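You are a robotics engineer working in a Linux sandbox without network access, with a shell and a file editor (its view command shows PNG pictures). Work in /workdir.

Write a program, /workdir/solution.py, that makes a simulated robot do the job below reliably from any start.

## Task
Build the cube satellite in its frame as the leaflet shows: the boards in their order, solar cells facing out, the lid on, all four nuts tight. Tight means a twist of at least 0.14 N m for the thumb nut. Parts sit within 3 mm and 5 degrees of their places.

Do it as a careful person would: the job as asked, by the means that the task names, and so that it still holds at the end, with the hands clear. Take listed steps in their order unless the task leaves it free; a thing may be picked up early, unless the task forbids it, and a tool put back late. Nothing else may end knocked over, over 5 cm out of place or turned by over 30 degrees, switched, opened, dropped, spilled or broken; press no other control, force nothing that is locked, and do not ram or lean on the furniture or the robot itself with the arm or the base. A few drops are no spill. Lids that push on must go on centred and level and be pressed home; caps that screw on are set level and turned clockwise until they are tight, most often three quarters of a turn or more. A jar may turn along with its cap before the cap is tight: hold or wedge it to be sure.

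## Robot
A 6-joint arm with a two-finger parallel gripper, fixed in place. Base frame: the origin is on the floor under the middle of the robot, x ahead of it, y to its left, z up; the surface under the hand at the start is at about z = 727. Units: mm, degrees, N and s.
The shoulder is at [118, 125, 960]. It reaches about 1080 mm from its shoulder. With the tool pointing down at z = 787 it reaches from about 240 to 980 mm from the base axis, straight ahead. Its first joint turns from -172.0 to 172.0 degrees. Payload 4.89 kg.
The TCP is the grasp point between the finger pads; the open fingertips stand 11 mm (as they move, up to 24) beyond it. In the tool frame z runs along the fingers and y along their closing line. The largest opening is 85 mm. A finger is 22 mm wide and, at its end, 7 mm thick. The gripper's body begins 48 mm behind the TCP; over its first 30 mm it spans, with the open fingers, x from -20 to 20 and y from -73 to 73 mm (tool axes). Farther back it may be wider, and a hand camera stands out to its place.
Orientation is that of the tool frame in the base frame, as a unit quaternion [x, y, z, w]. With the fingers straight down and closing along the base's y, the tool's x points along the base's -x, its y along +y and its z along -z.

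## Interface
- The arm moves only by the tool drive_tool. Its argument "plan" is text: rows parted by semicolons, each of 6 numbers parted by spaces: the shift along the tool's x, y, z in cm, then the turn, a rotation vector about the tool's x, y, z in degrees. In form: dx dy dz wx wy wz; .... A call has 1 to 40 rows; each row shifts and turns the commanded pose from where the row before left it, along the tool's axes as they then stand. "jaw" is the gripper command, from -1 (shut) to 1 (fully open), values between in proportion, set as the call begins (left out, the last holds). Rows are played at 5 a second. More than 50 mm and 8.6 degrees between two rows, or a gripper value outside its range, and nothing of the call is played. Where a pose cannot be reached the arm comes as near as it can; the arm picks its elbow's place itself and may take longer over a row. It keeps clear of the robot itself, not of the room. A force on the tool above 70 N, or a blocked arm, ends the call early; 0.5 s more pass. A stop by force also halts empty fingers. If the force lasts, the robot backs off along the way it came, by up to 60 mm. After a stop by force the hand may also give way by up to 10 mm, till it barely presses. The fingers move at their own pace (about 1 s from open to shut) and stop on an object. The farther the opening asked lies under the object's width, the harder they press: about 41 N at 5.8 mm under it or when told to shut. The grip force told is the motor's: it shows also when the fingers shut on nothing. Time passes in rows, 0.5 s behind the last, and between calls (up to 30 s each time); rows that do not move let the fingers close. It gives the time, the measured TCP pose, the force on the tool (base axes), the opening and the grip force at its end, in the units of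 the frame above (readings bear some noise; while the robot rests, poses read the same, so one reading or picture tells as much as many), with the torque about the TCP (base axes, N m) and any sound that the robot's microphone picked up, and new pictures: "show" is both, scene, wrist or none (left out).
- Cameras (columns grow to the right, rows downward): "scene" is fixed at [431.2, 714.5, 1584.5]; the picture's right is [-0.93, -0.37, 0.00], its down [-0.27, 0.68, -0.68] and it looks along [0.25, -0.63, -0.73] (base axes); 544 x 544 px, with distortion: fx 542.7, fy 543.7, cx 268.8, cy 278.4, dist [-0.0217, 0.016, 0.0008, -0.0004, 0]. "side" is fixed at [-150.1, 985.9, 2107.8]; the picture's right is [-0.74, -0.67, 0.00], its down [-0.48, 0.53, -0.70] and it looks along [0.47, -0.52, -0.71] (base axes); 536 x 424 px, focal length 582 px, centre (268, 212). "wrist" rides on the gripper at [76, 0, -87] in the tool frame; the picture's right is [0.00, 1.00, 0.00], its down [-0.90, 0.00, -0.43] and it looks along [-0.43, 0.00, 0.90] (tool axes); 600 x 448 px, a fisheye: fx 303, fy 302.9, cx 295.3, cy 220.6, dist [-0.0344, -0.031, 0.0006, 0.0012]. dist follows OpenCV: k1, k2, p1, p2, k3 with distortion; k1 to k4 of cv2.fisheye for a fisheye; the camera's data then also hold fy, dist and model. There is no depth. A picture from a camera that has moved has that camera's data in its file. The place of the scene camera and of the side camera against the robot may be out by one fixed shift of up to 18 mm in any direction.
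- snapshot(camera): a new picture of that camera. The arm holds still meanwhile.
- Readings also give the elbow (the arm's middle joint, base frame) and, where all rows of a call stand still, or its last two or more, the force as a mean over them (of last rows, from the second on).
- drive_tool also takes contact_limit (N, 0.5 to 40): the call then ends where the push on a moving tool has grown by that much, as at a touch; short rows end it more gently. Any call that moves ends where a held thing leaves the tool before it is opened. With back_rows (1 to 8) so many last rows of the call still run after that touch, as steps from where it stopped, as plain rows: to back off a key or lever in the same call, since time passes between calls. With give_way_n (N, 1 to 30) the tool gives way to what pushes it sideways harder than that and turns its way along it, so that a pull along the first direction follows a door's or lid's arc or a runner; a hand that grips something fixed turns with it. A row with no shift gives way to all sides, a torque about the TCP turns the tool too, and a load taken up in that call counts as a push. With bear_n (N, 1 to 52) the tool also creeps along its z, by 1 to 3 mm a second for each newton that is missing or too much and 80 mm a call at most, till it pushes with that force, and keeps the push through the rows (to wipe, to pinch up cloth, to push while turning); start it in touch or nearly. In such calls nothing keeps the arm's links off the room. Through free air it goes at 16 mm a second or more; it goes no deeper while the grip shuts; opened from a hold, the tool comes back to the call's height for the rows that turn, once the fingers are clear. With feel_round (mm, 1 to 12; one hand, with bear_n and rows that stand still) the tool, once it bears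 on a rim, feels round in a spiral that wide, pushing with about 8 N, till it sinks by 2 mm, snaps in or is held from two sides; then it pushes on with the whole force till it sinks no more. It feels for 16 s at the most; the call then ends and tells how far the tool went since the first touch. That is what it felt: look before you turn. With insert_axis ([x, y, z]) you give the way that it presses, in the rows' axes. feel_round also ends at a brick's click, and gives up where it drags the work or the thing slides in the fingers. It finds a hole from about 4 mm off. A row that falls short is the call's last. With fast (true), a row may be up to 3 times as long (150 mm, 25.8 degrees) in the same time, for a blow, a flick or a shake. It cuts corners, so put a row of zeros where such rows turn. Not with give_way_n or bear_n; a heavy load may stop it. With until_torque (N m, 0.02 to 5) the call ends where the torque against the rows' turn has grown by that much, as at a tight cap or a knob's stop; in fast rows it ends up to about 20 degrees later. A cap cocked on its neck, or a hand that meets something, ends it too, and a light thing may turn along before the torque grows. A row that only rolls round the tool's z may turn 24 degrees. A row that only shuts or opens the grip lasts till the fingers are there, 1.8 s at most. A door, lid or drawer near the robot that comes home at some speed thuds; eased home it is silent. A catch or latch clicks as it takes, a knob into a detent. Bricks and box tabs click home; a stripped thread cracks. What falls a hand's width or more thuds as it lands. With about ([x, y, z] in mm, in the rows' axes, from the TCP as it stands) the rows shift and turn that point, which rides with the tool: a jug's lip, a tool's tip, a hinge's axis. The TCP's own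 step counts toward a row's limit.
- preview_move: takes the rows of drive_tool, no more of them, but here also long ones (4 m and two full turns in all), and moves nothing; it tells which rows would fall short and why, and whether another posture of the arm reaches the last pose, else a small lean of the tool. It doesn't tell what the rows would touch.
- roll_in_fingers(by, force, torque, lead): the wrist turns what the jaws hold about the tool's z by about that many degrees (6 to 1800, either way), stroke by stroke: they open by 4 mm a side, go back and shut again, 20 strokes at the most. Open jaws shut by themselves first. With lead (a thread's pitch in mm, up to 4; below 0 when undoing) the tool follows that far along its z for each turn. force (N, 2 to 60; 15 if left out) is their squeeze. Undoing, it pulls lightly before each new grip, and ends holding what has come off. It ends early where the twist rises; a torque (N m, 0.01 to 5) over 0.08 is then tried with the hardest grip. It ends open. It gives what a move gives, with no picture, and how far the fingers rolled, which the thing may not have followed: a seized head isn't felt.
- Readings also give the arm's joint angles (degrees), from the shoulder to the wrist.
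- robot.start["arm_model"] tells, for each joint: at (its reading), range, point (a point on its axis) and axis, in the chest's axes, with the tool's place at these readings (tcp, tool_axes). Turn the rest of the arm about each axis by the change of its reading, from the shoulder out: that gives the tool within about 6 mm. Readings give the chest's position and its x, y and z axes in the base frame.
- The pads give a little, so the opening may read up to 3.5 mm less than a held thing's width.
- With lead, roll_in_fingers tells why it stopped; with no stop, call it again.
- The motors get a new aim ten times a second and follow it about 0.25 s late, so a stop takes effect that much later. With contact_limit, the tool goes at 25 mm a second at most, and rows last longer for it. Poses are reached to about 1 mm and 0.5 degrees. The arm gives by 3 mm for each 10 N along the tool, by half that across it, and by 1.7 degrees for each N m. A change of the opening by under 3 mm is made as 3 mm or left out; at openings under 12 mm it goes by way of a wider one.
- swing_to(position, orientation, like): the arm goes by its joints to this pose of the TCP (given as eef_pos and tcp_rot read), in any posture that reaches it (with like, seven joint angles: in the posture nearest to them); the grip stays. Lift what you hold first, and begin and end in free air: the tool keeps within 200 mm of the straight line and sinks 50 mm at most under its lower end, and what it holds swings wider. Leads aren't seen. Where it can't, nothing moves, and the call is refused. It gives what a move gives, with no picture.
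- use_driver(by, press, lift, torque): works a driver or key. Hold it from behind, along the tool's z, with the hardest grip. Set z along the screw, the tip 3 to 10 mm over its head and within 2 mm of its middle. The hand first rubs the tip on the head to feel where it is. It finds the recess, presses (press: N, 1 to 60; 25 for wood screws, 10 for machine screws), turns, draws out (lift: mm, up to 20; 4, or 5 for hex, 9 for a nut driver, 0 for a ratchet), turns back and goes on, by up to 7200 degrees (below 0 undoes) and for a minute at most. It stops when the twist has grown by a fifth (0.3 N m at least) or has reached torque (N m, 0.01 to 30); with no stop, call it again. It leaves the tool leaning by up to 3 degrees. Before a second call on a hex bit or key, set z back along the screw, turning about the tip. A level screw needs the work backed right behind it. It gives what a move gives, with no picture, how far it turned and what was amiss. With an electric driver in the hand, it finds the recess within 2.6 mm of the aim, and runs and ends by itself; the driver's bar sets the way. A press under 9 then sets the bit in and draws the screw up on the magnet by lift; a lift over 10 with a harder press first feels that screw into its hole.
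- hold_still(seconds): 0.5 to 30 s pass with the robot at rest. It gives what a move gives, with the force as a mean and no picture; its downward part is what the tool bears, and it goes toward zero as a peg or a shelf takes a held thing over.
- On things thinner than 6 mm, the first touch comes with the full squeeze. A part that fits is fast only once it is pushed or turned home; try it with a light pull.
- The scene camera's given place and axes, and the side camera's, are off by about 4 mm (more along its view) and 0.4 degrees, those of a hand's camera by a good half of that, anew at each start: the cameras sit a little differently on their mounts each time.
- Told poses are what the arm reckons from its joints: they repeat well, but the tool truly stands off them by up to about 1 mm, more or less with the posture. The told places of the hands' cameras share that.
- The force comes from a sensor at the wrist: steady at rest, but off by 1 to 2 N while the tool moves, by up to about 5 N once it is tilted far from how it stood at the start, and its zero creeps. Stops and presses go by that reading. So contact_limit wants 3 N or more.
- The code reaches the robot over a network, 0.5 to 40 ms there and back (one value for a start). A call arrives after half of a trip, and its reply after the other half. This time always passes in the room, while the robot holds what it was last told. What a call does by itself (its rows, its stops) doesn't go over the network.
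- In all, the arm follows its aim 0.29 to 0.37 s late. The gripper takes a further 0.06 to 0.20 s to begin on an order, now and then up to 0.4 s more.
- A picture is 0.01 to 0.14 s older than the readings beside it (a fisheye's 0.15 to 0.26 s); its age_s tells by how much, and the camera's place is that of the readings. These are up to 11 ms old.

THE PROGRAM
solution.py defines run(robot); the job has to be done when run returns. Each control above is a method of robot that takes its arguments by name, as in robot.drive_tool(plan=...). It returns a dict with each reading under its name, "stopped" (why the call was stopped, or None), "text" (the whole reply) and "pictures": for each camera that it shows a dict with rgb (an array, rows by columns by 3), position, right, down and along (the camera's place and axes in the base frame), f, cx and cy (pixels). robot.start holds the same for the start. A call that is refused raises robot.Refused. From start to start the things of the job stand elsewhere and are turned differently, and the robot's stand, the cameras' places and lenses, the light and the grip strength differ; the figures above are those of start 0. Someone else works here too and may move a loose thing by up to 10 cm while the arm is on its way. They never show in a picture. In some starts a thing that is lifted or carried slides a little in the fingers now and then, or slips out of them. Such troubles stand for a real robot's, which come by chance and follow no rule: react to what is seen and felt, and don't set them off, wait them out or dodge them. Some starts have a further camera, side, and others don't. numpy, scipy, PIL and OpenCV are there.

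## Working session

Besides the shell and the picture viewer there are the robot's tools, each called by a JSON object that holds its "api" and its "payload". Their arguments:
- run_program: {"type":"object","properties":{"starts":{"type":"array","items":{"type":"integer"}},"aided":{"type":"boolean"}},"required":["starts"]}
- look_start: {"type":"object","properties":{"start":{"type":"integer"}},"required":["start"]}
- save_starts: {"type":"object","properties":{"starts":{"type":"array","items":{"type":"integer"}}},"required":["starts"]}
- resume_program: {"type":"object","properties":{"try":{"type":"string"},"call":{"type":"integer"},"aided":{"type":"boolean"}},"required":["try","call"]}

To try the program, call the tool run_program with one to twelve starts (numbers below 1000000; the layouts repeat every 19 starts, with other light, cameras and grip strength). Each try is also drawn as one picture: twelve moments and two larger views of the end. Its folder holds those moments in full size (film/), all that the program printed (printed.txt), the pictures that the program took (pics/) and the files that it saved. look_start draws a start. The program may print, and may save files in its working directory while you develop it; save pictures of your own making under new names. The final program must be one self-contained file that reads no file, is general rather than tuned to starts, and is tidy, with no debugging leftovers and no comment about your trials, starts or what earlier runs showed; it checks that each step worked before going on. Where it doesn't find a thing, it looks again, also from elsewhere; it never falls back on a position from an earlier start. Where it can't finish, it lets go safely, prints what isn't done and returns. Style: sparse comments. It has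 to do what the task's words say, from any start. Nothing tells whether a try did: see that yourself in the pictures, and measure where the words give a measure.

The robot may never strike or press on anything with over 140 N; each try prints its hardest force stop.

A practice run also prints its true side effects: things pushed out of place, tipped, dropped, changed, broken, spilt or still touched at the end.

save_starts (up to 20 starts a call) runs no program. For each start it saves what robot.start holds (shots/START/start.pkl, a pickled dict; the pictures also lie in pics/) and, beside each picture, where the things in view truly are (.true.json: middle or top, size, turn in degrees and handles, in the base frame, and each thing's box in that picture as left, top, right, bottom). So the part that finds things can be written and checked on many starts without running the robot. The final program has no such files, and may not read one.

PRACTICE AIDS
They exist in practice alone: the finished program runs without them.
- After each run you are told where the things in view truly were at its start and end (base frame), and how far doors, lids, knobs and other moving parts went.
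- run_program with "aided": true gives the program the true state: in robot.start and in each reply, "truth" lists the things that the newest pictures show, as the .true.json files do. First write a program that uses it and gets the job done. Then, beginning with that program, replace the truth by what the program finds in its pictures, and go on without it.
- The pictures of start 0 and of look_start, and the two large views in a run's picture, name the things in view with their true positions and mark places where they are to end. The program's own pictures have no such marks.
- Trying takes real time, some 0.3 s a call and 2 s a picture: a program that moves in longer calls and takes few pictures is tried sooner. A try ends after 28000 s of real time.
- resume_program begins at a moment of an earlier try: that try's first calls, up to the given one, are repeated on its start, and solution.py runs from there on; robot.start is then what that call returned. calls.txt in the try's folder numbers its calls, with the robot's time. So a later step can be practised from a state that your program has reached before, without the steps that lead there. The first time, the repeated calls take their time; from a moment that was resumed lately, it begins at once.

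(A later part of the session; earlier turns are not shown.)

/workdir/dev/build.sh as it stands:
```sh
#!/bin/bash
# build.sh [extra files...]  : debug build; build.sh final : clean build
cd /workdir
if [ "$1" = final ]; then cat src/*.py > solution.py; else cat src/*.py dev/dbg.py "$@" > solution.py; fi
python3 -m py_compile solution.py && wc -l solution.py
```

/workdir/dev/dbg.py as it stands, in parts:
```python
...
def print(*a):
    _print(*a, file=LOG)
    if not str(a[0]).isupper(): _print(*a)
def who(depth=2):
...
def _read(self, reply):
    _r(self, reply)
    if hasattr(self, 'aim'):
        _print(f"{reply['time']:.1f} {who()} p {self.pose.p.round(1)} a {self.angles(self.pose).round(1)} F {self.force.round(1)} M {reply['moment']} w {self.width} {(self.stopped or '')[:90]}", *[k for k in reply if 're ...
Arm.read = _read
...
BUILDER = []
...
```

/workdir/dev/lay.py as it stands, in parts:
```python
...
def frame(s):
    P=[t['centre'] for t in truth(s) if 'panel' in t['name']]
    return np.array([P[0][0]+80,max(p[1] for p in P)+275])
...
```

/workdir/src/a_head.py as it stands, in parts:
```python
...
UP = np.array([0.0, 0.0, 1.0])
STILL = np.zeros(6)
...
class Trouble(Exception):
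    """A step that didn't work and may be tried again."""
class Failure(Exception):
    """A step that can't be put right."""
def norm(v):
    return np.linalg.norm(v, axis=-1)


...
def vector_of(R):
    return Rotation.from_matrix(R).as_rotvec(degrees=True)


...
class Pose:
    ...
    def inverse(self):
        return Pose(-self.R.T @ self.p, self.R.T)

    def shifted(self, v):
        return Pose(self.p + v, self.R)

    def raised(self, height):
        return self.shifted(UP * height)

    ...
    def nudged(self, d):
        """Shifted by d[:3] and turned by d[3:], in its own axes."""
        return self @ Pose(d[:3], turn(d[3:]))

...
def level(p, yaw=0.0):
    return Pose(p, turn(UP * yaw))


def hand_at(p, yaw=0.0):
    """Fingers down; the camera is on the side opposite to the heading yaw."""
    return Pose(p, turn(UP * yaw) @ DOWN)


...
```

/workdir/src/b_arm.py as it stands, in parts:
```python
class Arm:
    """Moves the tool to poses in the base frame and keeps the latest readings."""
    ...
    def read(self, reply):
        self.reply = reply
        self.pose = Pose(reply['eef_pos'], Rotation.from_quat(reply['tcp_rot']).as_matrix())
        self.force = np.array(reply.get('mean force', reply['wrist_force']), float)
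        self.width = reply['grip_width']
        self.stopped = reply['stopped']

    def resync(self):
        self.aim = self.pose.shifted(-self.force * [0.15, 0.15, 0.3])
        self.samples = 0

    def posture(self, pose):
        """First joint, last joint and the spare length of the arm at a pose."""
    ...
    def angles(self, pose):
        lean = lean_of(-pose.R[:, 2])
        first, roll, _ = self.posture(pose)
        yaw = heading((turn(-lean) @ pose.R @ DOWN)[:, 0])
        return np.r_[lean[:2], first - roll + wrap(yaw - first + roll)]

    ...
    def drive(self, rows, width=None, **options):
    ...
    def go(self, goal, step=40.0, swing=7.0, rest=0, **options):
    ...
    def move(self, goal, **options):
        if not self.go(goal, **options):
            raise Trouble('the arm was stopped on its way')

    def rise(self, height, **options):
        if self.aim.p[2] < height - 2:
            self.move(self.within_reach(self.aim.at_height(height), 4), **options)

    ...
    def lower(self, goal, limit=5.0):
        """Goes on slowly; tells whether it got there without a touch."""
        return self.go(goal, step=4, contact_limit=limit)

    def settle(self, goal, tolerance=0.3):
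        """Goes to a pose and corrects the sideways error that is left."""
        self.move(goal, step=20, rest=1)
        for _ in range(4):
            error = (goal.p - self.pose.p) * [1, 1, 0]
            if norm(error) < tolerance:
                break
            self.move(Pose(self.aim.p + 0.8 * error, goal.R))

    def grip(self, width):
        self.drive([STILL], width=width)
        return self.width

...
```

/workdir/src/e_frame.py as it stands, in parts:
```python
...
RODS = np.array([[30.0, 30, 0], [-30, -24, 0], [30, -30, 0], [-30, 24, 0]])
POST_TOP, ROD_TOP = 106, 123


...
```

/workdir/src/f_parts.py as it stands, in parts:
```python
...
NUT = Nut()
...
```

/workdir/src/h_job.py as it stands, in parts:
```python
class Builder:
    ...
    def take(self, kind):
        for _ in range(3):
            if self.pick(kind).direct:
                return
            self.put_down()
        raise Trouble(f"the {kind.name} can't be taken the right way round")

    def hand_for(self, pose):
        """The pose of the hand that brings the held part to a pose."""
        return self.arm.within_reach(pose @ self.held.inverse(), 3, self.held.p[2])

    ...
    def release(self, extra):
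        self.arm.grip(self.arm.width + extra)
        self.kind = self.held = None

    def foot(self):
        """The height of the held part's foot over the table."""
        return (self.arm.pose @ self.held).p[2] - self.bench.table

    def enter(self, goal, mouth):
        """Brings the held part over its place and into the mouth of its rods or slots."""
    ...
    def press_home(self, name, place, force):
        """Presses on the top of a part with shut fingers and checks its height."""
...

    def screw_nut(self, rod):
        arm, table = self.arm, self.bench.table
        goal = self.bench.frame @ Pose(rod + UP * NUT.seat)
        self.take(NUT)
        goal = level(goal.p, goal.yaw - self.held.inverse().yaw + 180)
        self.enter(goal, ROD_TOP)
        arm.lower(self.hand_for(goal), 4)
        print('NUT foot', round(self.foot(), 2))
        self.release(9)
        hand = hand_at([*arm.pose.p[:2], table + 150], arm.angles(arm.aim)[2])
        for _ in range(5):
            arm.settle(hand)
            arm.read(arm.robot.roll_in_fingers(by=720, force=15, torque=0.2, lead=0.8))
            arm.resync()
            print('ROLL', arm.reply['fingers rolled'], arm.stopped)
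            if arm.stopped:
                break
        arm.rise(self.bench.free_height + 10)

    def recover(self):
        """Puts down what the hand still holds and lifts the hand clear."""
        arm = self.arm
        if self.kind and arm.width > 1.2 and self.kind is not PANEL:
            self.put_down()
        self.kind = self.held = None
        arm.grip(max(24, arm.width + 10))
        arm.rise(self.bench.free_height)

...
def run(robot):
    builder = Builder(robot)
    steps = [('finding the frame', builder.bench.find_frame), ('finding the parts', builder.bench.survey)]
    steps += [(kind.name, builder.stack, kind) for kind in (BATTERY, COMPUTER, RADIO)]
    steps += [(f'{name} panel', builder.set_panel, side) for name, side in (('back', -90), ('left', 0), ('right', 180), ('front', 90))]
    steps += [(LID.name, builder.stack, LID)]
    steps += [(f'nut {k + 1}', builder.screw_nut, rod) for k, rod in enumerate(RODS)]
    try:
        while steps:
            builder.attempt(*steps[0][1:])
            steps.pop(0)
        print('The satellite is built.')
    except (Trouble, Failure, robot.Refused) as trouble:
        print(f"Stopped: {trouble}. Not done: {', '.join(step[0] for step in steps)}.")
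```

{"api": "resume_program", "payload": {"try": "014_start1", "call": 329, "aided": true}}

```text
start 1: the program ran to its end; ended at 791 s after 125 calls; force stops 0; side effects: none; picture: runs/015_start1/film.png
truly, at the start (base frame, mm): battery board middle [851.0, 287.0, 749.0], turned -40.0 degrees; computer board middle [828.0, 100.0, 747.0], turned 102.0 degrees; radio board middle [649.0, -80.0, 746.0], turned 1.0 degrees; solar panel middle [785.0, -305.0, 776.0], turned -180.0 degrees; solar panel middle [785.0, -351.0, 776.0], turned -180.0 degrees; solar panel middle [785.0, -399.0, 776.0], turned 180.0 degrees; solar panel middle [785.0, -445.0, 776.0], turned -180.0 degrees; antenna lid middle [815.0, -195.0, 735.0], turned -119.0 degrees; thumb nut middle [640.0, 132.0, 738.0], turned -72.0 degrees; thumb nut middle [914.0, 127.0, 738.0], turned 22.0 degrees; thumb nut middle [671.0, 195.0, 738.0], turned -134.0 degrees; thumb nut middle [733.0, -72.0, 738.0], turned 47.0 degrees
truly, at the end (base frame, mm): battery board middle [865.0, -30.0, 765.0], turned -90.0 degrees; computer board middle [866.0, -29.0, 787.0], turned -90.0 degrees; radio board middle [865.0, -29.0, 810.0], turned -90.0 degrees; solar panel middle [912.0, -30.0, 787.0], turned 90.0 degrees; solar panel middle [865.0, 16.0, 787.0], turned -180.0 degrees; solar panel middle [865.0, -77.0, 787.0], turned 0.0 degrees; solar panel middle [818.0, -30.0, 787.0], turned -90.0 degrees; antenna lid middle [865.0, -30.0, 841.0], turned -90.0 degrees; thumb nut middle [640.0, 132.0, 738.0], turned -72.0 degrees; thumb nut middle [914.0, 127.0, 738.0], turned 22.0 degrees; thumb nut middle [895.0, 0.0, 848.0], turned -155.0 degrees; thumb nut middle [733.0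, -72.0, 738.0], turned 47.0 degrees; leaflet middle [1076.0, 5.0, 860.0], turned -84.0 degrees
free [-0.02 -0.03 -0.02 -0.03 -0.03 -0.03]
stroke 279.8 [-0.02 -0.01 -0.01] [-0.54 -0.59 -2.12] None
stroke 280.0 [-0.03 -0.03 -0.03] [-0.52 -0.02 -1.97] None
stroke 167.4 [-0.05 -0.05 -0.04] [ 0.33 -0.57  1.06] None
stroke 7.8 [-0.04 -0.03 -0.04] [-0.07 -0.38  0.45] None
free [-0.03 -0.02 -0.02 -0.02 -0.02 -0.03]
shut [-0.03 -0.03 -0.03]
138.2 [-0.02 -0.03] [-0.23 -0.52  0.7 ] None []
136.2 [-0.02 -0.03] [-0.14 -0.19  0.32] None []
134.1 [-0.03 -0.06] [ 0.16 -0.39  0.58] None []
132.1 [-0.01  0.  ] [-0.31 -0.37  1.12] None []
130.5 [ 0.   -0.04] [ 0.26 -0.08  0.49] None []
128.3 [-0.03 -0.03] [-0.01 -1.01  0.5 ] None []
126.2 [-0.03 -0.02] [-0.09 -0.26  0.83] None []
124.2 [ 0.01 -0.01] [-0.31 -0.45  0.63] None []
122.1 [-0.01 -0.02] [-0.05 -0.47  0.43] None []
120.3 [-0.01 -0.01] [-0.14 -0.21  0.67] None []
114.3 [0.03 0.02] [-0.05 -0.27  1.  ] None []
108.6 [0.03 0.02] [-0.07 -0.66  0.26] None []
102.5 [0.07 0.05] [ 0.01 -0.06  0.8 ] None []
96.5 [0.06 0.04] [-0.03 -0.02  0.71] None []
90.6 [0.04 0.02] [ 0.41 -0.15  1.02] None []
84.5 [ 0.03 -0.02] [-0.32 -0.68  0.74] None []
78.4 [-0.03 -0.04] [ 0.07 -0.83  0.53] None []
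72.4 [0.04 0.02] [-0.24 -0.46  1.24] None []
66.4 [0.07 0.05] [-0.01 -0.34  0.66] None []
60.4 [0.04 0.02] [ 0.26 -0.05  1.53] None []
54.1 [0.05 0.03] [-0.06 -0.3   0.87] None []
48.2 [0. 0.] [ 0.1  -0.81  0.45] None []
42.3 [-0.01 -0.02] [-0.21 -0.35  0.85] None []
36.6 [0.05 0.04] [ 0.48 -0.62  1.19] None []
time: 785.4
eef_pos: [895.4, 0.4, 876.3]
tcp_rot: [-0.311, 0.95, -0.001, -0.003]
wrist_force: [0.8, -0.5, 1.4]
mean force: [0.48, -0.62, 1.19]
moment: [0.12, 0.12, 0.04]
grip_width: 18.4
gripper_force: 25.0
joint angles: [-9.1, 54.1, 0.0, 49.3, 103.2, 90.2, -45.5]
elbow: [401.0, -48.0, 1209.0]
joints allow a turn about the tool's z of: [220.0, -130.0]
chest position: [0.1, -0.2, 960.0]
chest axes: [[1.0, 0.0, 0.0], [0.0, 1.0, 0.0], [0.0, 0.0, 1.0]]
free [-0.03 -0.02 -0.02]
```

```bash
cd /workdir && sed -i "s/ w {self.width} / w {self.width} g {reply['gripper_force']} /" dev/dbg.py && cat > dev/e14.py <<'EOF'
BASE = {'time','eef_pos','tcp_rot','wrist_force','mean force','moment','grip_width','gripper_force','joint angles','elbow','chest position','chest axes','text','pictures','stopped','truth',"joints allow a turn about the tool's z of"}
def run(robot):
    b = Builder.__new__(Builder); BUILDER[:] = [b]; b.held = b.kind = None
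    class B: mat = frame = None
    b.bench = B
    if 'wrist' not in robot.start.get('pictures', {}):
        robot.start['pictures'] = robot.snapshot(camera='wrist')['pictures']
    a = Arm(robot)
    def nut():
        a.drive([STILL], show='wrist')
        return [(t['yaw'], t['foot_top_z']) for t in a.reply['truth'] if 'nut' in t['name'] and t['centre'][2] > 800]
    def extra(): return [(k, v) for k, v in a.reply.items() if k not in BASE], a.stopped
    h = hand_at([*a.pose.p[:2], 876.5], 0)
    a.go(hand_at(h.p, 140)); print(nut())
    for stroke in range(4):
        a.grip(0)
        y0 = a.angles(a.pose)[2]
        a.drive([np.array([0, 0, 0.04, 0, 0, 20.])] * 14, until_torque=0.05)
        t = y0 - a.angles(a.pose)[2]
        print('stroke', round(t, 1), a.reply['gripper_force'], a.width, extra(), nut())
        if t < 270: break
        a.grip(28); a.go(hand_at(h.p, 140))
    for q in (.05, .08, .11, .14, .17, .2, .24, .28, .32, .4, .5):
        a.grip(28); a.go(hand_at(h.p, 60)); a.grip(0); g = a.reply['gripper_force']
        y0 = a.angles(a.pose)[2]
        a.drive([np.array([0, 0, 0, 0, 0, 3.])] * 30, until_torque=q)
        print(q, 'turned', round(y0 - a.angles(a.pose)[2], 1), 'g', g, a.reply['gripper_force'], a.width, a.reply['moment'][2], extra(), nut())
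    a.grip(28); a.go(h.raised(40))
EOF
dev/build.sh dev/e14.py
```

```text
1076 solution.py
```

{"api": "resume_program", "payload": {"try": "014_start1", "call": 329, "aided": true}}

```text
start 1: the program ran to its end; ended at 799 s after 74 calls; force stops 0; side effects: none; picture: runs/016_start1/film.png
truly, at the start (base frame, mm): battery board middle [851.0, 287.0, 749.0], turned -40.0 degrees; computer board middle [828.0, 100.0, 747.0], turned 102.0 degrees; radio board middle [649.0, -80.0, 746.0], turned 1.0 degrees; solar panel middle [785.0, -305.0, 776.0], turned -180.0 degrees; solar panel middle [785.0, -351.0, 776.0], turned -180.0 degrees; solar panel middle [785.0, -399.0, 776.0], turned 180.0 degrees; solar panel middle [785.0, -445.0, 776.0], turned -180.0 degrees; antenna lid middle [815.0, -195.0, 735.0], turned -119.0 degrees; thumb nut middle [640.0, 132.0, 738.0], turned -72.0 degrees; thumb nut middle [914.0, 127.0, 738.0], turned 22.0 degrees; thumb nut middle [671.0, 195.0, 738.0], turned -134.0 degrees; thumb nut middle [733.0, -72.0, 738.0], turned 47.0 degrees
truly, at the end (base frame, mm): solar panel middle [865.0, 16.0, 787.0], turned -180.0 degrees; solar panel middle [818.0, -30.0, 787.0], turned -90.0 degrees; antenna lid middle [865.0, -30.0, 841.0], turned -90.0 degrees; thumb nut middle [640.0, 132.0, 738.0], turned -72.0 degrees; thumb nut middle [914.0, 127.0, 738.0], turned 22.0 degrees; thumb nut middle [895.0, 0.0, 848.0], turned -161.0 degrees; thumb nut middle [733.0, -72.0, 738.0], turned 47.0 degrees; leaflet middle [1076.0, 5.0, 860.0], turned -84.0 degrees
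[(-135.0, [839.0, 861.0])]
stroke 279.9 25.4 18.9 ([], None) [(-55.0, [838.0, 860.0])]
stroke 279.9 24.8 18.4 ([], None) [(25.0, [837.0, 859.0])]
stroke 160.6 24.8 18.4 ([('stopped in row 10', 'the torque grew by the amount asked; the commanded pose is now the measured one')], 'stopped in row 10: the torque grew by the amount asked; the commanded pose is now the measured one') [(-125.0, [837.0, 859.0])]
0.05 turned 0.8 g 24.6 24.9 18.9 -0.08 ([('stopped in row 2', 'the torque grew by the amount asked; the commanded pose is now the measured one')], 'stopped in row 2: the torque grew by the amount asked; the commanded pose is now the measured one') [(-126.0, [837.0, 859.0])]
0.08 turned 5.8 g 24.4 24.7 18.9 -0.08 ([('stopped in row 3', 'the torque grew by the amount asked; the commanded pose is now the measured one')], 'stopped in row 3: the torque grew by the amount asked; the commanded pose is now the measured one') [(-133.0, [837.0, 859.0])]
0.11 turned 5.0 g 24.6 24.9 18.4 -0.12 ([('stopped in row 3', 'the torque grew by the amount asked; the commanded pose is now the measured one')], 'stopped in row 3: the torque grew by the amount asked; the commanded pose is now the measured one') [(-139.0, [837.0, 859.0])]
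0.14 turned 6.4 g 24.7 24.7 18.4 -0.13 ([('stopped in row 3', 'the torque grew by the amount asked; the commanded pose is now the measured one')], 'stopped in row 3: the torque grew by the amount asked; the commanded pose is now the measured one') [(-141.0, [837.0, 859.0])]
0.17 turned 12.2 g 24.6 24.7 18.4 -0.1 ([('stopped in row 5', 'the torque grew by the amount asked; the commanded pose is now the measured one')], 'stopped in row 5: the torque grew by the amount asked; the commanded pose is now the measured one') [(-145.0, [837.0, 859.0])]
0.2 turned 17.5 g 24.8 25.1 18.4 -0.09 ([('stopped in row 7', 'the torque grew by the amount asked; the commanded pose is now the measured one')], 'stopped in row 7: the torque grew by the amount asked; the commanded pose is now the measured one') [(-150.0, [837.0, 859.0])]
0.24 turned 89.5 g 24.7 25.7 18.9 0.1 ([], None) [(-154.0, [837.0, 859.0])]
0.28 turned 89.5 g 25.3 24.6 18.9 0.13 ([], None) [(-156.0, [837.0, 859.0])]
0.32 turned 89.6 g 25.1 24.8 18.9 0.12 ([], None) [(-158.0, [837.0, 859.0])]
0.4 turned 89.8 g 25.2 24.5 18.9 0.16 ([], None) [(-160.0, [837.0, 859.0])]
0.5 turned 89.7 g 24.8 24.5 18.4 0.12 ([], None) [(-161.0, [837.0, 859.0])]
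```

```bash
cd /workdir && cat > dev/e15.py <<'EOF'

def run(robot):
    b = Builder(robot); a = b.arm
    rng = np.random.default_rng(1)
    def err(g): 
        e = a.pose.p - g.p; return np.r_[e, a.angles(a.pose) - a.angles(g)]
    g = hand_at([800, 0, 960]); a.move(g); a.move(g.shifted([-3, -3, 0]))
    for ax in (0, 1):
        out = []
        for d in [.3] * 8 + [-.3] * 8:
            s = np.zeros(6); s[ax] = d
            a.read(robot.drive_tool(plan=' '.join(str(v / 10) for v in s))); out.append(np.r_[a.pose.p - g.p, a.angles(a.pose)])
        print(np.array(out).T.round(1))
    a.resync()
    for mode in range(3):
        E = []
        for i in range(8):
            g = hand_at([800, 0, 960] + rng.uniform(-1, 1, 3) * [80, 80, 10], rng.choice([0, 90, -90]))
            a.move(g.raised(15), step=25); row = []
            a.move(g, step=20); row.append(err(g))
            off = [np.zeros(6), np.array([0, 0, -8., 0, 0, 0]), np.r_[np.array([3, 3, 8.]) @ g.R, 0, 0, 2]][mode]
            for k in range(3):
                e = -err(g)[:3] * [1, 1, 0] @ g.R * (1 if mode else .5)
                if mode == 2 and k == 0: e *= 0
                back = Pose().nudged(off).inverse()
                a.drive([np.r_[e, 0, 0, 0] + off, STILL, np.r_[back.p, vector_of(back.R)]] if mode else [np.r_[e, 0, 0, 0]]); row.append(err(g))
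            a.drive([np.array([0, 0, 4., 0, 0, 0])] * 3, contact_limit=5); row.append(err(g.raised(-12)))
            E.append(row)
        print('mode', mode); print(np.sqrt((np.array(E) ** 2).mean(0)))
EOF
dev/build.sh dev/e15.py
```

```text
1077 solution.py
```

{"api": "run_program", "payload": {"starts": [1,2], "aided": true}}

```text
start 1: the program ran to its end; ended at 246 s after 178 calls; force stops 0; side effects: none; picture: runs/017_start1/film.png
truly, at the start (base frame, mm): battery board middle [851.0, 287.0, 749.0], turned -40.0 degrees; computer board middle [828.0, 100.0, 747.0], turned 102.0 degrees; radio board middle [649.0, -80.0, 746.0], turned 1.0 degrees; solar panel middle [785.0, -305.0, 776.0], turned -180.0 degrees; solar panel middle [785.0, -351.0, 776.0], turned -180.0 degrees; solar panel middle [785.0, -399.0, 776.0], turned 180.0 degrees; solar panel middle [785.0, -445.0, 776.0], turned -180.0 degrees; antenna lid middle [815.0, -195.0, 735.0], turned -119.0 degrees; thumb nut middle [640.0, 132.0, 738.0], turned -72.0 degrees; thumb nut middle [914.0, 127.0, 738.0], turned 22.0 degrees; thumb nut middle [671.0, 195.0, 738.0], turned -134.0 degrees; thumb nut middle [733.0, -72.0, 738.0], turned 47.0 degrees
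truly, at the end (base frame, mm): battery board middle [851.0, 287.0, 749.0], turned -40.0 degrees; computer board middle [828.0, 100.0, 747.0], turned 102.0 degrees; radio board middle [649.0, -80.0, 746.0], turned 1.0 degrees; solar panel middle [785.0, -305.0, 776.0], turned -180.0 degrees; solar panel middle [785.0, -351.0, 776.0], turned -180.0 degrees; solar panel middle [785.0, -399.0, 776.0], turned 180.0 degrees; solar panel middle [785.0, -445.0, 776.0], turned -180.0 degrees; antenna lid middle [815.0, -195.0, 735.0], turned -119.0 degrees; thumb nut middle [640.0, 132.0, 738.0], turned -72.0 degrees; thumb nut middle [914.0, 127.0, 738.0], turned 22.0 degrees; thumb nut middle [671.0, 195.0, 738.0], turned -134.0 degrees; thumb nut middle [733.0, -72.0, 738.0], turned 47.0 degrees; leaflet middle [1076.0, 5.0, 860.0], turned -84.0 degrees
[[-3.4 -3.4 -3.4 -4.5 -4.6 -4.6 -5.3 -5.1 -5.1 -5.1 -5.1 -4.3 -3.7 -3.8 -3.8 -3. ]
 [-3.3 -3.3 -3.3 -2.8 -2.8 -2.8 -3.4 -3.2 -3.2 -3.2 -3.2 -2.6 -3.4 -3.1 -3.1 -2.2]
 [ 0.7  0.7  0.7  0.5  0.4  0.4  0.6  0.5  0.5  0.5  0.5  0.5  0.5  0.7  0.7  0.7]
 [ 0.1  0.1  0.1  0.1  0.1  0.1  0.1  0.1  0.1  0.1  0.1  0.1  0.1  0.1  0.1  0.1]
 [-0.  -0.  -0.  -0.  -0.  -0.  -0.  -0.  -0.  -0.  -0.  -0.  -0.  -0.  -0.  -0. ]
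 [-0.  -0.  -0.  -0.   0.   0.  -0.  -0.  -0.  -0.  -0.   0.   0.  -0.  -0.  -0. ]]
[[-3.  -3.  -3.  -2.9 -3.4 -2.8 -3.  -3.  -3.  -3.  -3.  -3.  -3.1 -3.1 -3.1 -2.8]
 [-2.2 -2.2 -2.2 -2.2 -1.5 -1.  -1.2 -1.1 -1.2 -1.2 -1.2 -1.1 -2.3 -2.  -2.  -3. ]
 [ 0.8  0.8  0.8  0.8  0.6  0.5  0.7  0.7  0.7  0.7  0.7  0.7  0.6  0.5  0.5  0.6]
 [ 0.1  0.1  0.1  0.1  0.1  0.1  0.1  0.1  0.1  0.1  0.1  0.1  0.1  0.1  0.1  0.1]
 [-0.  -0.  -0.  -0.  -0.  -0.  -0.  -0.  -0.  -0.  -0.  -0.  -0.  -0.  -0.  -0. ]
 [-0.  -0.  -0.   0.   0.  -0.  -0.   0.  -0.  -0.  -0.   0.   0.  -0.  -0.  -0. ]]
mode 0
[[0.22 0.41 0.51 0.11 0.21 0.21]
 [0.29 0.27 0.44 0.15 0.21 0.22]
 [0.35 0.22 0.46 0.14 0.22 0.22]
 [0.3  0.29 0.41 0.14 0.22 0.22]
 [0.36 0.28 0.23 0.13 0.19 0.22]]
mode 1
[[0.29 0.45 0.47 0.2  0.19 0.11]
 [0.25 0.45 0.41 0.21 0.19 0.11]
 [0.43 0.35 0.44 0.21 0.19 0.11]
 [0.56 0.44 0.48 0.21 0.19 0.11]
 [0.46 0.41 0.37 0.21 0.21 0.15]]
mode 2
[[0.24 0.36 0.49 0.14 0.16 0.14]
 [0.43 0.34 0.43 0.11 0.12 0.2 ]
 [0.49 0.28 0.37 0.1  0.12 0.14]
 [0.31 0.24 0.43 0.07 0.13 0.18]
 [0.32 0.29 0.45 0.07 0.13 0.19]]

start 2: the program ran to its end; ended at 232 s after 178 calls; force stops 0; side effects: none; picture: runs/017_start2/film.png
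truly, at the start (base frame, mm): battery board middle [744.0, 362.0, 749.0], turned -143.0 degrees; computer board middle [601.0, 146.0, 747.0], turned -12.0 degrees; radio board middle [835.0, 84.0, 746.0], turned -87.0 degrees; solar panel middle [735.0, -305.0, 776.0], turned -180.0 degrees; solar panel middle [735.0, -351.0, 776.0], turned -180.0 degrees; solar panel middle [735.0, -399.0, 776.0], turned 180.0 degrees; solar panel middle [735.0, -445.0, 776.0], turned -180.0 degrees; antenna lid middle [827.0, -211.0, 735.0], turned 149.0 degrees; thumb nut middle [619.0, -13.0, 738.0], turned 73.0 degrees; thumb nut middle [692.0, 182.0, 738.0], turned -134.0 degrees; thumb nut middle [747.0, 193.0, 738.0], turned 135.0 degrees; thumb nut middle [570.0, -135.0, 738.0], turned 166.0 degrees
truly, at the end (base frame, mm): battery board middle [744.0, 362.0, 749.0], turned -143.0 degrees; computer board middle [601.0, 146.0, 747.0], turned -12.0 degrees; radio board middle [835.0, 84.0, 746.0], turned -87.0 degrees; solar panel middle [735.0, -305.0, 776.0], turned -180.0 degrees; solar panel middle [735.0, -351.0, 776.0], turned -180.0 degrees; solar panel middle [735.0, -399.0, 776.0], turned 180.0 degrees; solar panel middle [735.0, -445.0, 776.0], turned -180.0 degrees; antenna lid middle [827.0, -211.0, 735.0], turned 149.0 degrees; thumb nut middle [619.0, -13.0, 738.0], turned 73.0 degrees; thumb nut middle [692.0, 182.0, 738.0], turned -134.0 degrees; thumb nut middle [747.0, 193.0, 738.0], turned 135.0 degrees; thumb nut middle [570.0, -135.0, 738.0], turned 166.0 degrees; leaflet middle [1042.0, 32.0, 860.0], turned -93.0 degrees
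[[-2.8 -2.8 -4.  -4.1 -4.1 -4.1 -5.  -5.  -5.  -5.  -4.3 -4.3 -4.3 -4.3 -2.9 -2.9]
 [-2.2 -2.2 -1.8 -1.8 -1.8 -1.8 -2.8 -2.7 -2.7 -2.7 -1.7 -1.8 -1.8 -1.8 -2.3 -2.3]
 [ 0.4  0.4  0.4  0.3  0.3  0.2  0.3  0.2  0.2  0.2  0.   0.2  0.1  0.1  0.2  0.4]
 [ 0.   0.   0.   0.   0.   0.   0.   0.   0.   0.   0.   0.   0.   0.   0.   0. ]
 [-0.  -0.  -0.  -0.  -0.  -0.  -0.  -0.  -0.  -0.  -0.  -0.  -0.  -0.  -0.  -0. ]
 [ 0.1  0.1  0.1  0.1  0.1  0.1  0.1  0.1  0.1  0.1  0.1  0.1  0.1  0.1  0.1  0.1]]
[[-2.9 -2.9 -3.3 -2.8 -2.8 -2.8 -3.2 -3.2 -3.2 -2.7 -2.7 -2.7 -2.7 -3.  -2.9 -2.9]
 [-2.3 -2.3 -1.1 -0.8 -0.9 -0.8  0.3  0.2  0.2 -0.8 -0.8 -0.8 -0.8 -2.  -1.8 -1.8]
 [ 0.4  0.4  0.3  0.2  0.4  0.4  0.4  0.3  0.3  0.3  0.4  0.4  0.4  0.4  0.3  0.3]
 [ 0.   0.   0.   0.   0.   0.   0.   0.   0.   0.   0.   0.   0.   0.   0.   0. ]
 [-0.  -0.  -0.  -0.  -0.  -0.  -0.  -0.  -0.  -0.  -0.  -0.  -0.  -0.  -0.  -0. ]
 [ 0.1  0.1  0.1  0.1  0.1  0.1  0.1  0.1  0.1  0.1  0.1  0.1  0.1  0.1  0.1  0.1]]
mode 0
[[0.24 0.43 0.43 0.12 0.21 0.13]
 [0.36 0.32 0.3  0.15 0.23 0.13]
 [0.36 0.62 0.34 0.12 0.21 0.13]
 [0.5  0.38 0.29 0.16 0.21 0.13]
 [0.48 0.45 0.31 0.13 0.23 0.13]]
mode 1
[[0.3  0.35 0.38 0.16 0.12 0.16]
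 [0.49 0.34 0.33 0.16 0.12 0.16]
 [0.17 0.49 0.54 0.16 0.12 0.16]
 [0.34 0.48 0.47 0.16 0.12 0.16]
 [0.4  0.54 0.34 0.16 0.12 0.16]]
mode 2
[[0.28 0.36 0.39 0.11 0.2  0.15]
 [0.29 0.4  0.48 0.1  0.2  0.1 ]
 [0.38 0.38 0.48 0.2  0.15 0.13]
 [0.24 0.32 0.47 0.13 0.24 0.12]
 [0.27 0.28 0.44 0.13 0.2  0.1 ]]
```

```bash
cd /workdir && python3 - <<'EOF'
p='src/b_arm.py'; s=open(p).read()
a=s.index('    def settle('); b=s.index('    def grip(')
s=s[:a]+'''    def settle(self, goal):
        """Goes to a pose and corrects a sideways error larger than the arm's own steps."""
        self.move(goal, step=20, rest=1)
        for _ in range(2):
            error = (goal.p - self.pose.p) * [1, 1, 0]
            if norm(error) > 0.65:
                self.move(self.aim.shifted(0.6 * error))

    def roll(self, angle, step, pitch=0.0, **options):
        """Turns the hand clockwise about the fingers; tells whether nothing stopped it."""
        n = int(np.ceil(abs(angle) / step + 1e-6))
        return self.drive([np.array([0, 0, pitch / 360, 0, 0, 1]) * angle / n] * n, **options)

'''+s[b:]
open(p,'w').write(s)
p='src/h_job.py'; s=open(p).read()
a=s.index('    def screw_nut('); b=s.index('    def recover(')
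s=s[:a]+'''    def regrip_nut(self, place, yaw):
        arm = self.arm
        arm.grip(28)
        hand = hand_at(place + UP * 39, arm.posture(hand_at(place))[0] + yaw)
        arm.roll(arm.angles(arm.aim)[2] - arm.angles(hand)[2], 23)
        arm.move(hand)
        if not 16 < arm.grip(0) < 22:
            raise Trouble("the nut isn't on its rod")

    def run_down(self, place):
        """Turns the nut until it bears on the lid."""
        for stroke in range(12):
            self.regrip_nut(place, 150)
            free = self.arm.roll(300, 20, THREAD_PITCH, until_torque=0.08)
            print('RUN', stroke, round(self.arm.posture(self.arm.pose)[1] + 150), free)
            if not free and stroke > 3:
                return
        raise Trouble("the nut doesn't run down its thread")

    def tighten(self, place):
        arm = self.arm
        for torque in (0.19, 0.19, 0.16, 0.16):
            self.regrip_nut(place, 60)
            free = arm.roll(90, 2.5, until_torque=torque)
            print('TIGHT', torque, round(arm.posture(arm.pose)[1] + 60), free, arm.reply['moment'][2])
            if not free:
                arm.roll(10, 2.5)
                return
        raise Failure("a nut doesn't get tight")

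    def screw_nut(self, rod):
        arm = self.arm
        place = self.bench.frame(rod + UP * NUT.seat)
        self.take(NUT)
        goal = level(place, 180 - self.held.inverse().yaw)
        self.enter(goal, ROD_TOP)
        arm.lower(self.hand_for(goal), 4)
        print('NUT foot', round(self.foot(), 2))
        self.release(9)
        self.run_down(place)
        self.tighten(place)
        arm.grip(28)
        self.press_home(NUT.name, place + UP * NUT.height, 4)

'''+s[b:]
s=s.replace("        print('The satellite is built.')","        builder.arm.rise(builder.bench.table + 300, width=85)\n        print('The satellite is built.')")
open(p,'w').write(s)
p='src/e_frame.py'; s=open(p).read()
s=s.replace("POST_TOP, ROD_TOP = 106, 123\n","POST_TOP, ROD_TOP, THREAD_PITCH = 106, 123, 0.8\n")
open(p,'w').write(s)
EOF
sed -i "s/if not str(a\[0\]).isupper()/if not str(a[0]).isupper()/" dev/dbg.py; dev/build.sh
```

```text
1078 solution.py
```

{"api": "run_program", "payload": {"starts": [0,2,3,4], "aided": true}}

```text
start 0: the program ran to its end; ended at 91 s after 46 calls; force stops 0; side effects: none; picture: runs/018_start0/film.png
truly, at the start (base frame, mm): battery board middle [793.0, 205.0, 749.0], turned 92.0 degrees; computer board middle [755.0, 470.0, 747.0], turned -34.0 degrees; radio board middle [597.0, 307.0, 746.0], turned -148.0 degrees; solar panel middle [735.0, -205.0, 776.0], turned -180.0 degrees; solar panel middle [735.0, -251.0, 776.0], turned -180.0 degrees; solar panel middle [735.0, -299.0, 776.0], turned 180.0 degrees; solar panel middle [735.0, -345.0, 776.0], turned -180.0 degrees; antenna lid middle [610.0, -39.0, 735.0], turned -123.0 degrees; thumb nut middle [739.0, 305.0, 738.0], turned 60.0 degrees;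 thumb nut middle [630.0, 96.0, 738.0], turned 106.0 degrees; thumb nut middle [636.0, 210.0, 738.0], turned -179.0 degrees; thumb nut middle [784.0, -90.0, 738.0], turned -90.0 degrees
truly, at the end (base frame, mm): battery board middle [776.0, 219.0, 749.0], turned 124.0 degrees; computer board middle [755.0, 470.0, 747.0], turned -34.0 degrees; radio board middle [597.0, 307.0, 746.0], turned -148.0 degrees; solar panel middle [735.0, -205.0, 776.0], turned -180.0 degrees; solar panel middle [735.0, -251.0, 776.0], turned -180.0 degrees; solar panel middle [735.0, -299.0, 776.0], turned 180.0 degrees; solar panel middle [735.0, -345.0, 776.0], turned -180.0 degrees; antenna lid middle [610.0, -39.0, 735.0], turned -123.0 degrees; thumb nut middle [739.0, 305.0, 738.0], turned 60.0 degrees; thumb nut middle [630.0, 96.0, 738.0], turned 106.0 degrees; thumb nut middle [636.0, 210.0, 738.0], turned -179.0 degrees; thumb nut middle [784.0, -90.0, 738.0], turned -90.0 degrees; secondary mirror spider middle [728.0, 675.0, 741.0], turned -90.0 degrees; carbon strut middle [780.0, 755.0, 796.0], turned -90.0 degrees; carbon strut middle [780.0, 805.0, 796.0], turned -90.0 degrees
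Trying again: the arm was stopped on its way.
Stopped: the battery board slipped out. Not done: battery board, computer board, radio board, back panel, left panel, right panel, front panel, lid, nut 1, nut 2, nut 3, nut 4.

start 2: the program ran to its end; ended at 1428 s after 819 calls; force stops 0; side effects: none; picture: runs/018_start2/film.png
truly, at the start (base frame, mm): battery board middle [744.0, 362.0, 749.0], turned -143.0 degrees; computer board middle [601.0, 146.0, 747.0], turned -12.0 degrees; radio board middle [835.0, 84.0, 746.0], turned -87.0 degrees; solar panel middle [735.0, -305.0, 776.0], turned -180.0 degrees; solar panel middle [735.0, -351.0, 776.0], turned -180.0 degrees; solar panel middle [735.0, -399.0, 776.0], turned 180.0 degrees; solar panel middle [735.0, -445.0, 776.0], turned -180.0 degrees; antenna lid middle [827.0, -211.0, 735.0], turned 149.0 degrees; thumb nut middle [619.0, -13.0, 738.0], turned 73.0 degrees; thumb nut middle [692.0, 182.0, 738.0], turned -134.0 degrees; thumb nut middle [747.0, 193.0, 738.0], turned 135.0 degrees; thumb nut middle [570.0, -135.0, 738.0], turned 166.0 degrees
truly, at the end (base frame, mm): battery board middle [816.0, -30.0, 765.0], turned -90.0 degrees; computer board middle [815.0, -31.0, 787.0], turned -90.0 degrees; radio board middle [815.0, -31.0, 810.0], turned -90.0 degrees; solar panel middle [861.0, -30.0, 787.0], turned 90.0 degrees; solar panel middle [815.0, 17.0, 787.0], turned 180.0 degrees; solar panel middle [816.0, -77.0, 787.0], turned 0.0 degrees; solar panel middle [768.0, -30.0, 787.0], turned -90.0 degrees; antenna lid middle [815.0, -30.0, 841.0], turned -90.0 degrees; thumb nut middle [845.0, 0.0, 848.0], turned 53.0 degrees; thumb nut middle [785.0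, -54.0, 848.0], turned -153.0 degrees; thumb nut middle [845.0, -60.0, 848.0], turned 115.0 degrees; thumb nut middle [591.0, -73.0, 737.0], turned 163.0 degrees
NUT foot 115.0
NUT foot 114.9
Trying again: the thumb nut isn't gripped right.
NUT foot 115.1
Trying again: no thumb nut was found.
Trying again: no thumb nut was found.
Trying again: no thumb nut was found.
Trying again: no thumb nut was found.
Trying again: no thumb nut was found.
Trying again: no thumb nut was found.
Stopped: no thumb nut was found. Not done: nut 4.

start 3: the program ran to its end; ended at 1400 s after 989 calls; force stops 0; side effects: none; picture: runs/018_start3/film.png
truly, at the start (base frame, mm): battery board middle [973.0, 321.0, 749.0], turned -38.0 degrees; computer board middle [843.0, 372.0, 747.0], turned 96.0 degrees; radio board middle [615.0, 247.0, 746.0], turned 130.0 degrees; solar panel middle [785.0, -205.0, 776.0], turned -180.0 degrees; solar panel middle [785.0, -251.0, 776.0], turned -180.0 degrees; solar panel middle [785.0, -299.0, 776.0], turned 180.0 degrees; solar panel middle [785.0, -345.0, 776.0], turned -180.0 degrees; antenna lid middle [664.0, -57.0, 735.0], turned -7.0 degrees; thumb nut middle [713.0, 293.0, 738.0], turned 143.0 degrees; thumb nut middle [894.0, 210.0, 738.0], turned -119.0 degrees; thumb nut middle [706.0, 164.0, 738.0], turned 147.0 degrees; thumb nut middle [787.0, 190.0, 738.0], turned 145.0 degrees
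truly, at the end (base frame, mm): battery board middle [865.0, 70.0, 765.0], turned -90.0 degrees; computer board middle [865.0, 70.0, 787.0], turned -90.0 degrees; radio board middle [866.0, 70.0, 810.0], turned -90.0 degrees; solar panel middle [912.0, 69.0, 787.0], turned 90.0 degrees; solar panel middle [813.0, -30.0, 738.0], turned 177.0 degrees; solar panel middle [815.0, -100.0, 731.0], turned 180.0 degrees; solar panel middle [866.0, 117.0, 787.0], turned 180.0 degrees; antenna lid middle [664.0, -57.0, 735.0], turned -7.0 degrees; thumb nut middle [713.0, 293.0, 738.0], turned 143.0 degrees; thumb nut middle [894.0, 210.0, 738.0], turned -119.0 degrees; thumb nut middle [706.0, 164.0, 738.0], turned 147.0 degrees; thumb nut middle [787.0, 190.0, 738.0], turned 145.0 degrees
Trying again: the arm was stopped on its way.
Trying again: the arm was stopped on its way.
Trying again: no solar panel was found.
Trying again: no solar panel was found.
Trying again: no solar panel was found.
Trying again: no solar panel was found.
Trying again: no solar panel was found.
Trying again: no solar panel was found.
Stopped: no solar panel was found. Not done: right panel, front panel, lid, nut 1, nut 2, nut 3, nut 4.

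start 4: the program ran to its end; ended at 363 s after 203 calls; force stops 0; side effects: none; picture: runs/018_start4/film.png
truly, at the start (base frame, mm): battery board middle [838.0, 143.0, 749.0], turned -177.0 degrees; computer board middle [924.0, 312.0, 747.0], turned -19.0 degrees; radio board middle [759.0, 251.0, 746.0], turned -69.0 degrees; solar panel middle [735.0, -255.0, 776.0], turned 180.0 degrees; solar panel middle [735.0, -301.0, 776.0], turned 180.0 degrees; solar panel middle [735.0, -349.0, 776.0], turned 180.0 degrees; solar panel middle [735.0, -395.0, 776.0], turned 180.0 degrees; antenna lid middle [618.0, -99.0, 735.0], turned -150.0 degrees; thumb nut middle [687.0, 365.0, 738.0], turned -95.0 degrees; thumb nut middle [567.0, 59.0, 738.0], turned 138.0 degrees; thumb nut middle [590.0, 269.0, 738.0], turned 69.0 degrees; thumb nut middle [663.0, 93.0, 738.0], turned -6.0 degrees
truly, at the end (base frame, mm): battery board middle [815.0, 20.0, 765.0], turned -90.0 degrees; computer board middle [815.0, 19.0, 787.0], turned -90.0 degrees; radio board middle [815.0, 19.0, 810.0], turned -90.0 degrees; solar panel middle [862.0, 20.0, 787.0], turned 90.0 degrees; solar panel middle [815.0, 66.0, 787.0], turned 180.0 degrees; solar panel middle [803.0, -83.0, 735.0], turned -4.0 degrees; solar panel middle [735.0, -395.0, 776.0], turned 180.0 degrees; antenna lid middle [618.0, -99.0, 735.0], turned -150.0 degrees; thumb nut middle [687.0, 365.0, 738.0], turned -95.0 degrees; thumb nut middle [567.0, 59.0, 738.0], turned 138.0 degrees; thumb nut middle [590.0, 269.0, 738.0], turned 69.0 degrees; thumb nut middle [663.0, 93.0, 738.0], turned -6.0 degrees; leaflet middle [1018.0, 14.0, 860.0], turned -90.0 degrees
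Stopped: the solar panel isn't home: its top is off by -21.0 mm. Not done: right panel, front panel, lid, nut 1, nut 2, nut 3, nut 4.
```

```bash
cd /workdir; for s in 0 2 3 4; do echo == $s; grep -E "HELD" runs/018_start$s/log.txt | cut -c8-; grep -B4 -A2 -E "^Trying again: the (arm|thumb)|^Stopped: the solar" runs/018_start$s/log.txt | cut -c1-250; done; grep -E "^(RUN|TIGHT|GAP)" runs/018_start2/log.txt | tr '\n' ';'
```

```text
== 0
74.6 stack>take>pick>close_on>settle>drive p [792.8 204.7 808.2] a [0.2 0.1 1.5] F [-0.4  0.2 -0.1] M [-0.02, -0.05, 0.01] w 85.1 g 0.0 
77.0 stack>take>pick>close_on>lower>drive p [793.1 204.6 773.5] a [0.2 0.1 2.1] F [ 0.3  0.  -0.1] M [0.01, 0.06, 0.02] w 85.1 g 0.1 
79.0 stack>take>pick>close_on>grip>drive p [793.  204.6 773.5] a [0.2 0.1 2.1] F [-0.2  0.2  0.2] M [-0.07, 0.09, 0.03] w 65.4 g 40.0 
80.6 stack>take>put_down>carry>travel>rise>drive p [792.3 204.7 876.6] a [0.1 0.  2.1] F [-0.2 -0.2 -0.2] M [0.03, 0.0, 0.0] w 54.7 g 0.3 stopped in row 5: the held thing left the tool; the commanded pose is now the measured one
Trying again: the arm was stopped on its way.
81.9 recover>put_down>carry>travel>rise>drive p [792.6 204.6 913.5] a [0.1 0.2 2.1] F [-0.3  0.5 -0.6] M [-0.06, -0.03, 0.0] w 0.0 g 30.1 
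89.8 recover>put_down>carry>travel>drive p [623.5 429.4 913.2] a [  0.   -0.3 180.6] F [-0.4 -0.2 -0.3] M [0.01, -0.07, 0.01] w 0.0 g 29.7 
== 2
 battery board true-believed (tool axes) [ 0.2 -0.8 -0.6] yaw -90.0 -0.0 tilt 0
 computer board true-believed (tool axes) [ 0.6 -0.9 -0.6] yaw -90.0 0.2 tilt 0
 radio board true-believed (tool axes) [ 0.3  0.2 -0. ] yaw -90.0 0.2 tilt 0
 solar panel true-believed (tool axes) [-0.3 -0.4 -0.6] yaw 90.0 -89.6 tilt 0
 solar panel true-believed (tool axes) [ 0.3 -0.9 -0. ] yaw -180.0 0.1 tilt 0
 solar panel true-believed (tool axes) [-0.1 -1.7 -0.3] yaw 0.0 179.7 tilt 0
 solar panel true-believed (tool axes) [ 0.3  1.1 -0.4] yaw -90.0 90.1 tilt 0
 lid true-believed (tool axes) [-0.3  0.3 -0.1] yaw -90.0 -0.0 tilt 0
 thumb nut true-believed (tool axes) [ 0.5 -0.4 -0.7] yaw 74.0 0.6 tilt 0
 thumb nut true-believed (tool axes) [ 0.3  0.  -0.3] yaw -135.0 -0.5 tilt 0
 thumb nut true-believed (tool axes) [ 0.4 -0.1 -0.8] yaw 135.0 -0.5 tilt 0
   PIC 057_pick
720.1 screw_nut>take>pick>close_on>settle>drive p [ 569.4 -135.   796.3] a [-0.1 -0.   0.1] F [ 0.2 -0.6  0.2] M [0.1, 0.05, 0.01] w 36.1 g 0.0 
722.5 screw_nut>take>pick>close_on>lower>drive p [ 569.8 -135.2  760.7] a [-0.1  0.1  0.1] F [0.1 0.2 0.6] M [-0.01, 0.03, 0.0] w 36.1 g 0.1 
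724.0 screw_nut>take>pick>close_on>grip>drive p [ 569.8 -135.2  760.7] a [-0.1  0.1  0.1] F [-0.2  0.1  0.7] M [0.0, -0.03, 0.0] w 0.0 g 18.9 
Trying again: the thumb nut isn't gripped right.
725.2 recover>grip>drive p [ 569.8 -135.2  760.8] a [-0.1  0.1  0.1] F [-0.2  0.1  0.7] M [-0.03, -0.05, 0.0] w 24.0 g 0.1 
726.6 recover>rise>drive p [ 569.2 -135.   891.8] a [-0.1 -0.   0.1] F [ 0.   0.  -0.3] M [0.02, 0.0, 0.0] w 24.0 g 0.0 
== 3
 battery board true-believed (tool axes) [ 0.4  0.  -1.1] yaw -90.0 -0.4 tilt 0
 computer board true-believed (tool axes) [0.4 0.9 2.4] yaw -90.0 -0.3 tilt 3
 radio board true-believed (tool axes) [-0.1 -0.4  1.4] yaw -90.0 -0.1 tilt 3
 solar panel true-believed (tool axes) [-0.1 -0.2 -0.5] yaw 90.0 -90.3 tilt 0
 solar panel true-believed (tool axes) [0.1 1.2 0. ] yaw -180.0 -0.1 tilt 0
304.6 set_panel>close_on>lower>drive p [ 785.  -250.7  809.3] a [ 0.2 -0.  -0.2] F [ 0.3  0.1 -0.7] M [-0.01, 0.04, 0.01] w 23.7 g 0.0 
306.1 set_panel>close_on>grip>drive p [ 784.9 -250.9  809.3] a [-0.5 -0.3 -0.2] F [ 0.2 -0.4 -0.5] M [-0.14, 0.0, 0.04] w 2.7 g 27.6 
308.0 set_panel>enter>carry>travel>rise>drive p [ 785.1 -250.2  944.3] a [-0.3 -0.3 -0.2] F [ 0.3  0.9 -1.2] M [-0.13, 0.05, -0.02] w 2.7 g 27.5 
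310.8 set_panel>enter>carry>travel>drive p [842.6  14.4 944.2] a [-0.3 -0.2 -0.3] F [-0.3 -0.3 -0.7] M [0.05, -0.06, 0.01] w 0.0 g 26.4 stopped in row 12: the held thing left the tool; the commanded pose is now the measured on
Trying again: the arm was stopped on its way.
312.1 recover>grip>drive p [842.6  14.7 944.1] a [-0.3 -0.2 -0.3] F [-0.1 -0.4 -0.6] M [0.06, -0.04, 0.0] w 24.0 g 0.1 
315.4 set_panel>find_panel>look_from>travel>drive p [ 786.  -135.5  890.8] a [  0.1   0.1 -91.1] F [ 0.6  0.3 -0.9] M [-0.04, 0.1, 0.0] w 84.9 g 0.1 
--
337.8 set_panel>close_on>lower>drive p [ 784.7 -300.   809.6] a [-0.2  0.  -0.3] F [ 0.1  0.6 -0.3] M [-0.07, 0.03, 0.01] w 24.3 g 0.0 
339.3 set_panel>close_on>grip>drive p [ 784.8 -298.7  809.8] a [ 0.2  0.1 -0.1] F [-0.2  2.2  0. ] M [0.11, 0.1, 0.06] w 2.7 g 27.7 
341.2 set_panel>enter>carry>travel>rise>drive p [ 784.7 -300.   944.2] a [ 0.1 -0.1 -0.6] F [ 0.3  0.1 -1.1] M [-0.02, 0.05, -0.02] w 2.7 g 27.1 
343.4 set_panel>enter>carry>travel>drive p [823.9 -97.3 944.5] a [-0.2  0.  -0.2] F [ 0.5  1.  -0.5] M [-0.12, 0.06, -0.01] w 0.0 g 23.7 stopped in row 9: the held thing left the tool; the commanded pose is now the measured one
Trying again: the arm was stopped on its way.
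344.7 recover>grip>drive p [824.3 -97.1 944.7] a [-0.1 -0.1 -0.2] F [ 0.5  0.9 -0.7] M [-0.14, 0.03, -0.01] w 24.0 g 0.1 
348.0 set_panel>find_panel>look_from>travel>drive p [ 785.6 -135.4  891.3] a [  0.1   0.1 -91.1] F [ 0.1  0.4 -0.5] M [-0.06, 0.01, 0.01] w 84.9 g 0.1 
== 4
 battery board true-believed (tool axes) [ 0.2 -0.2 -0.6] yaw -90.0 -0.3 tilt 0
 computer board true-believed (tool axes) [ 0.4 -0.5 -1.3] yaw -90.0 -0.3 tilt 0
 radio board true-believed (tool axes) [ 0.1 -0.7 -0.9] yaw -90.0 -0.1 tilt 0
 solar panel true-believed (tool axes) [-0.  -0.8 -1. ] yaw 90.0 -90.3 tilt 1
 solar panel true-believed (tool axes) [ 0.5 -1.3 -0.9] yaw 180.0 -0.6 tilt 0
 solar panel true-believed (tool axes) [ 0.2 -2.1 -1.1] yaw 0.0 179.8 tilt 0
360.2 set_panel>press_home>lower>drive p [815.8 -26.  850.7] a [0.1 0.1 4.2] F [0.7 0.1 0.3] M [0.0, 0.11, 0.02] w 0.0 g 36.5 
361.8 set_panel>press_home>drive p [815.9 -26.3 834.4] a [0.1 0.1 4.2] F [0.4 0.1 0. ] M [-0.05, 0.05, 0.01] w 0.0 g 36.2 
GAP solar panel -20.99
362.8 set_panel>press_home>rise>drive p [815.4 -26.2 891.6] a [ 0.  -0.   4.2] F [-0.2  0.1 -0.3] M [-0.02, -0.01, -0.01] w 0.0 g 36.4 
Stopped: the solar panel isn't home: its top is off by -21.0 mm. Not done: right panel, front panel, lid, nut 1, nut 2, nut 3, nut 4.
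GAP battery board -1.1;GAP computer board -0.4;GAP radio board -0.3;GAP solar panel -0.9;GAP solar panel -0.7;GAP solar panel -0.8;GAP solar panel -0.6;GAP lid -0.4;RUN 0 300 True;RUN 1 300 True;RUN 2 300 True;RUN 3 300 True;RUN 4 300 True;RUN 5 300 True;RUN 6 300 True;RUN 7 80 False;TIGHT 0.19 15 False -0.04;GAP thumb nut -0.3;RUN 0 300 True;RUN 1 300 True;RUN 2 300 True;RUN 3 300 True;RUN 4 300 True;RUN 5 300 True;RUN 6 300 True;RUN 7 77 False;TIGHT 0.19 36 False -0.03;GAP thumb nut -0.2;RUN 0 300 True;RUN 1 300 True;RUN 2 300 True;RUN 3 300 True;RUN 4 300 True;RUN 5 300 True;RUN 6 300 True;RUN 7 64 False;TIGHT 0.19 35 False -0.04;GAP thumb nut -0.3;
```

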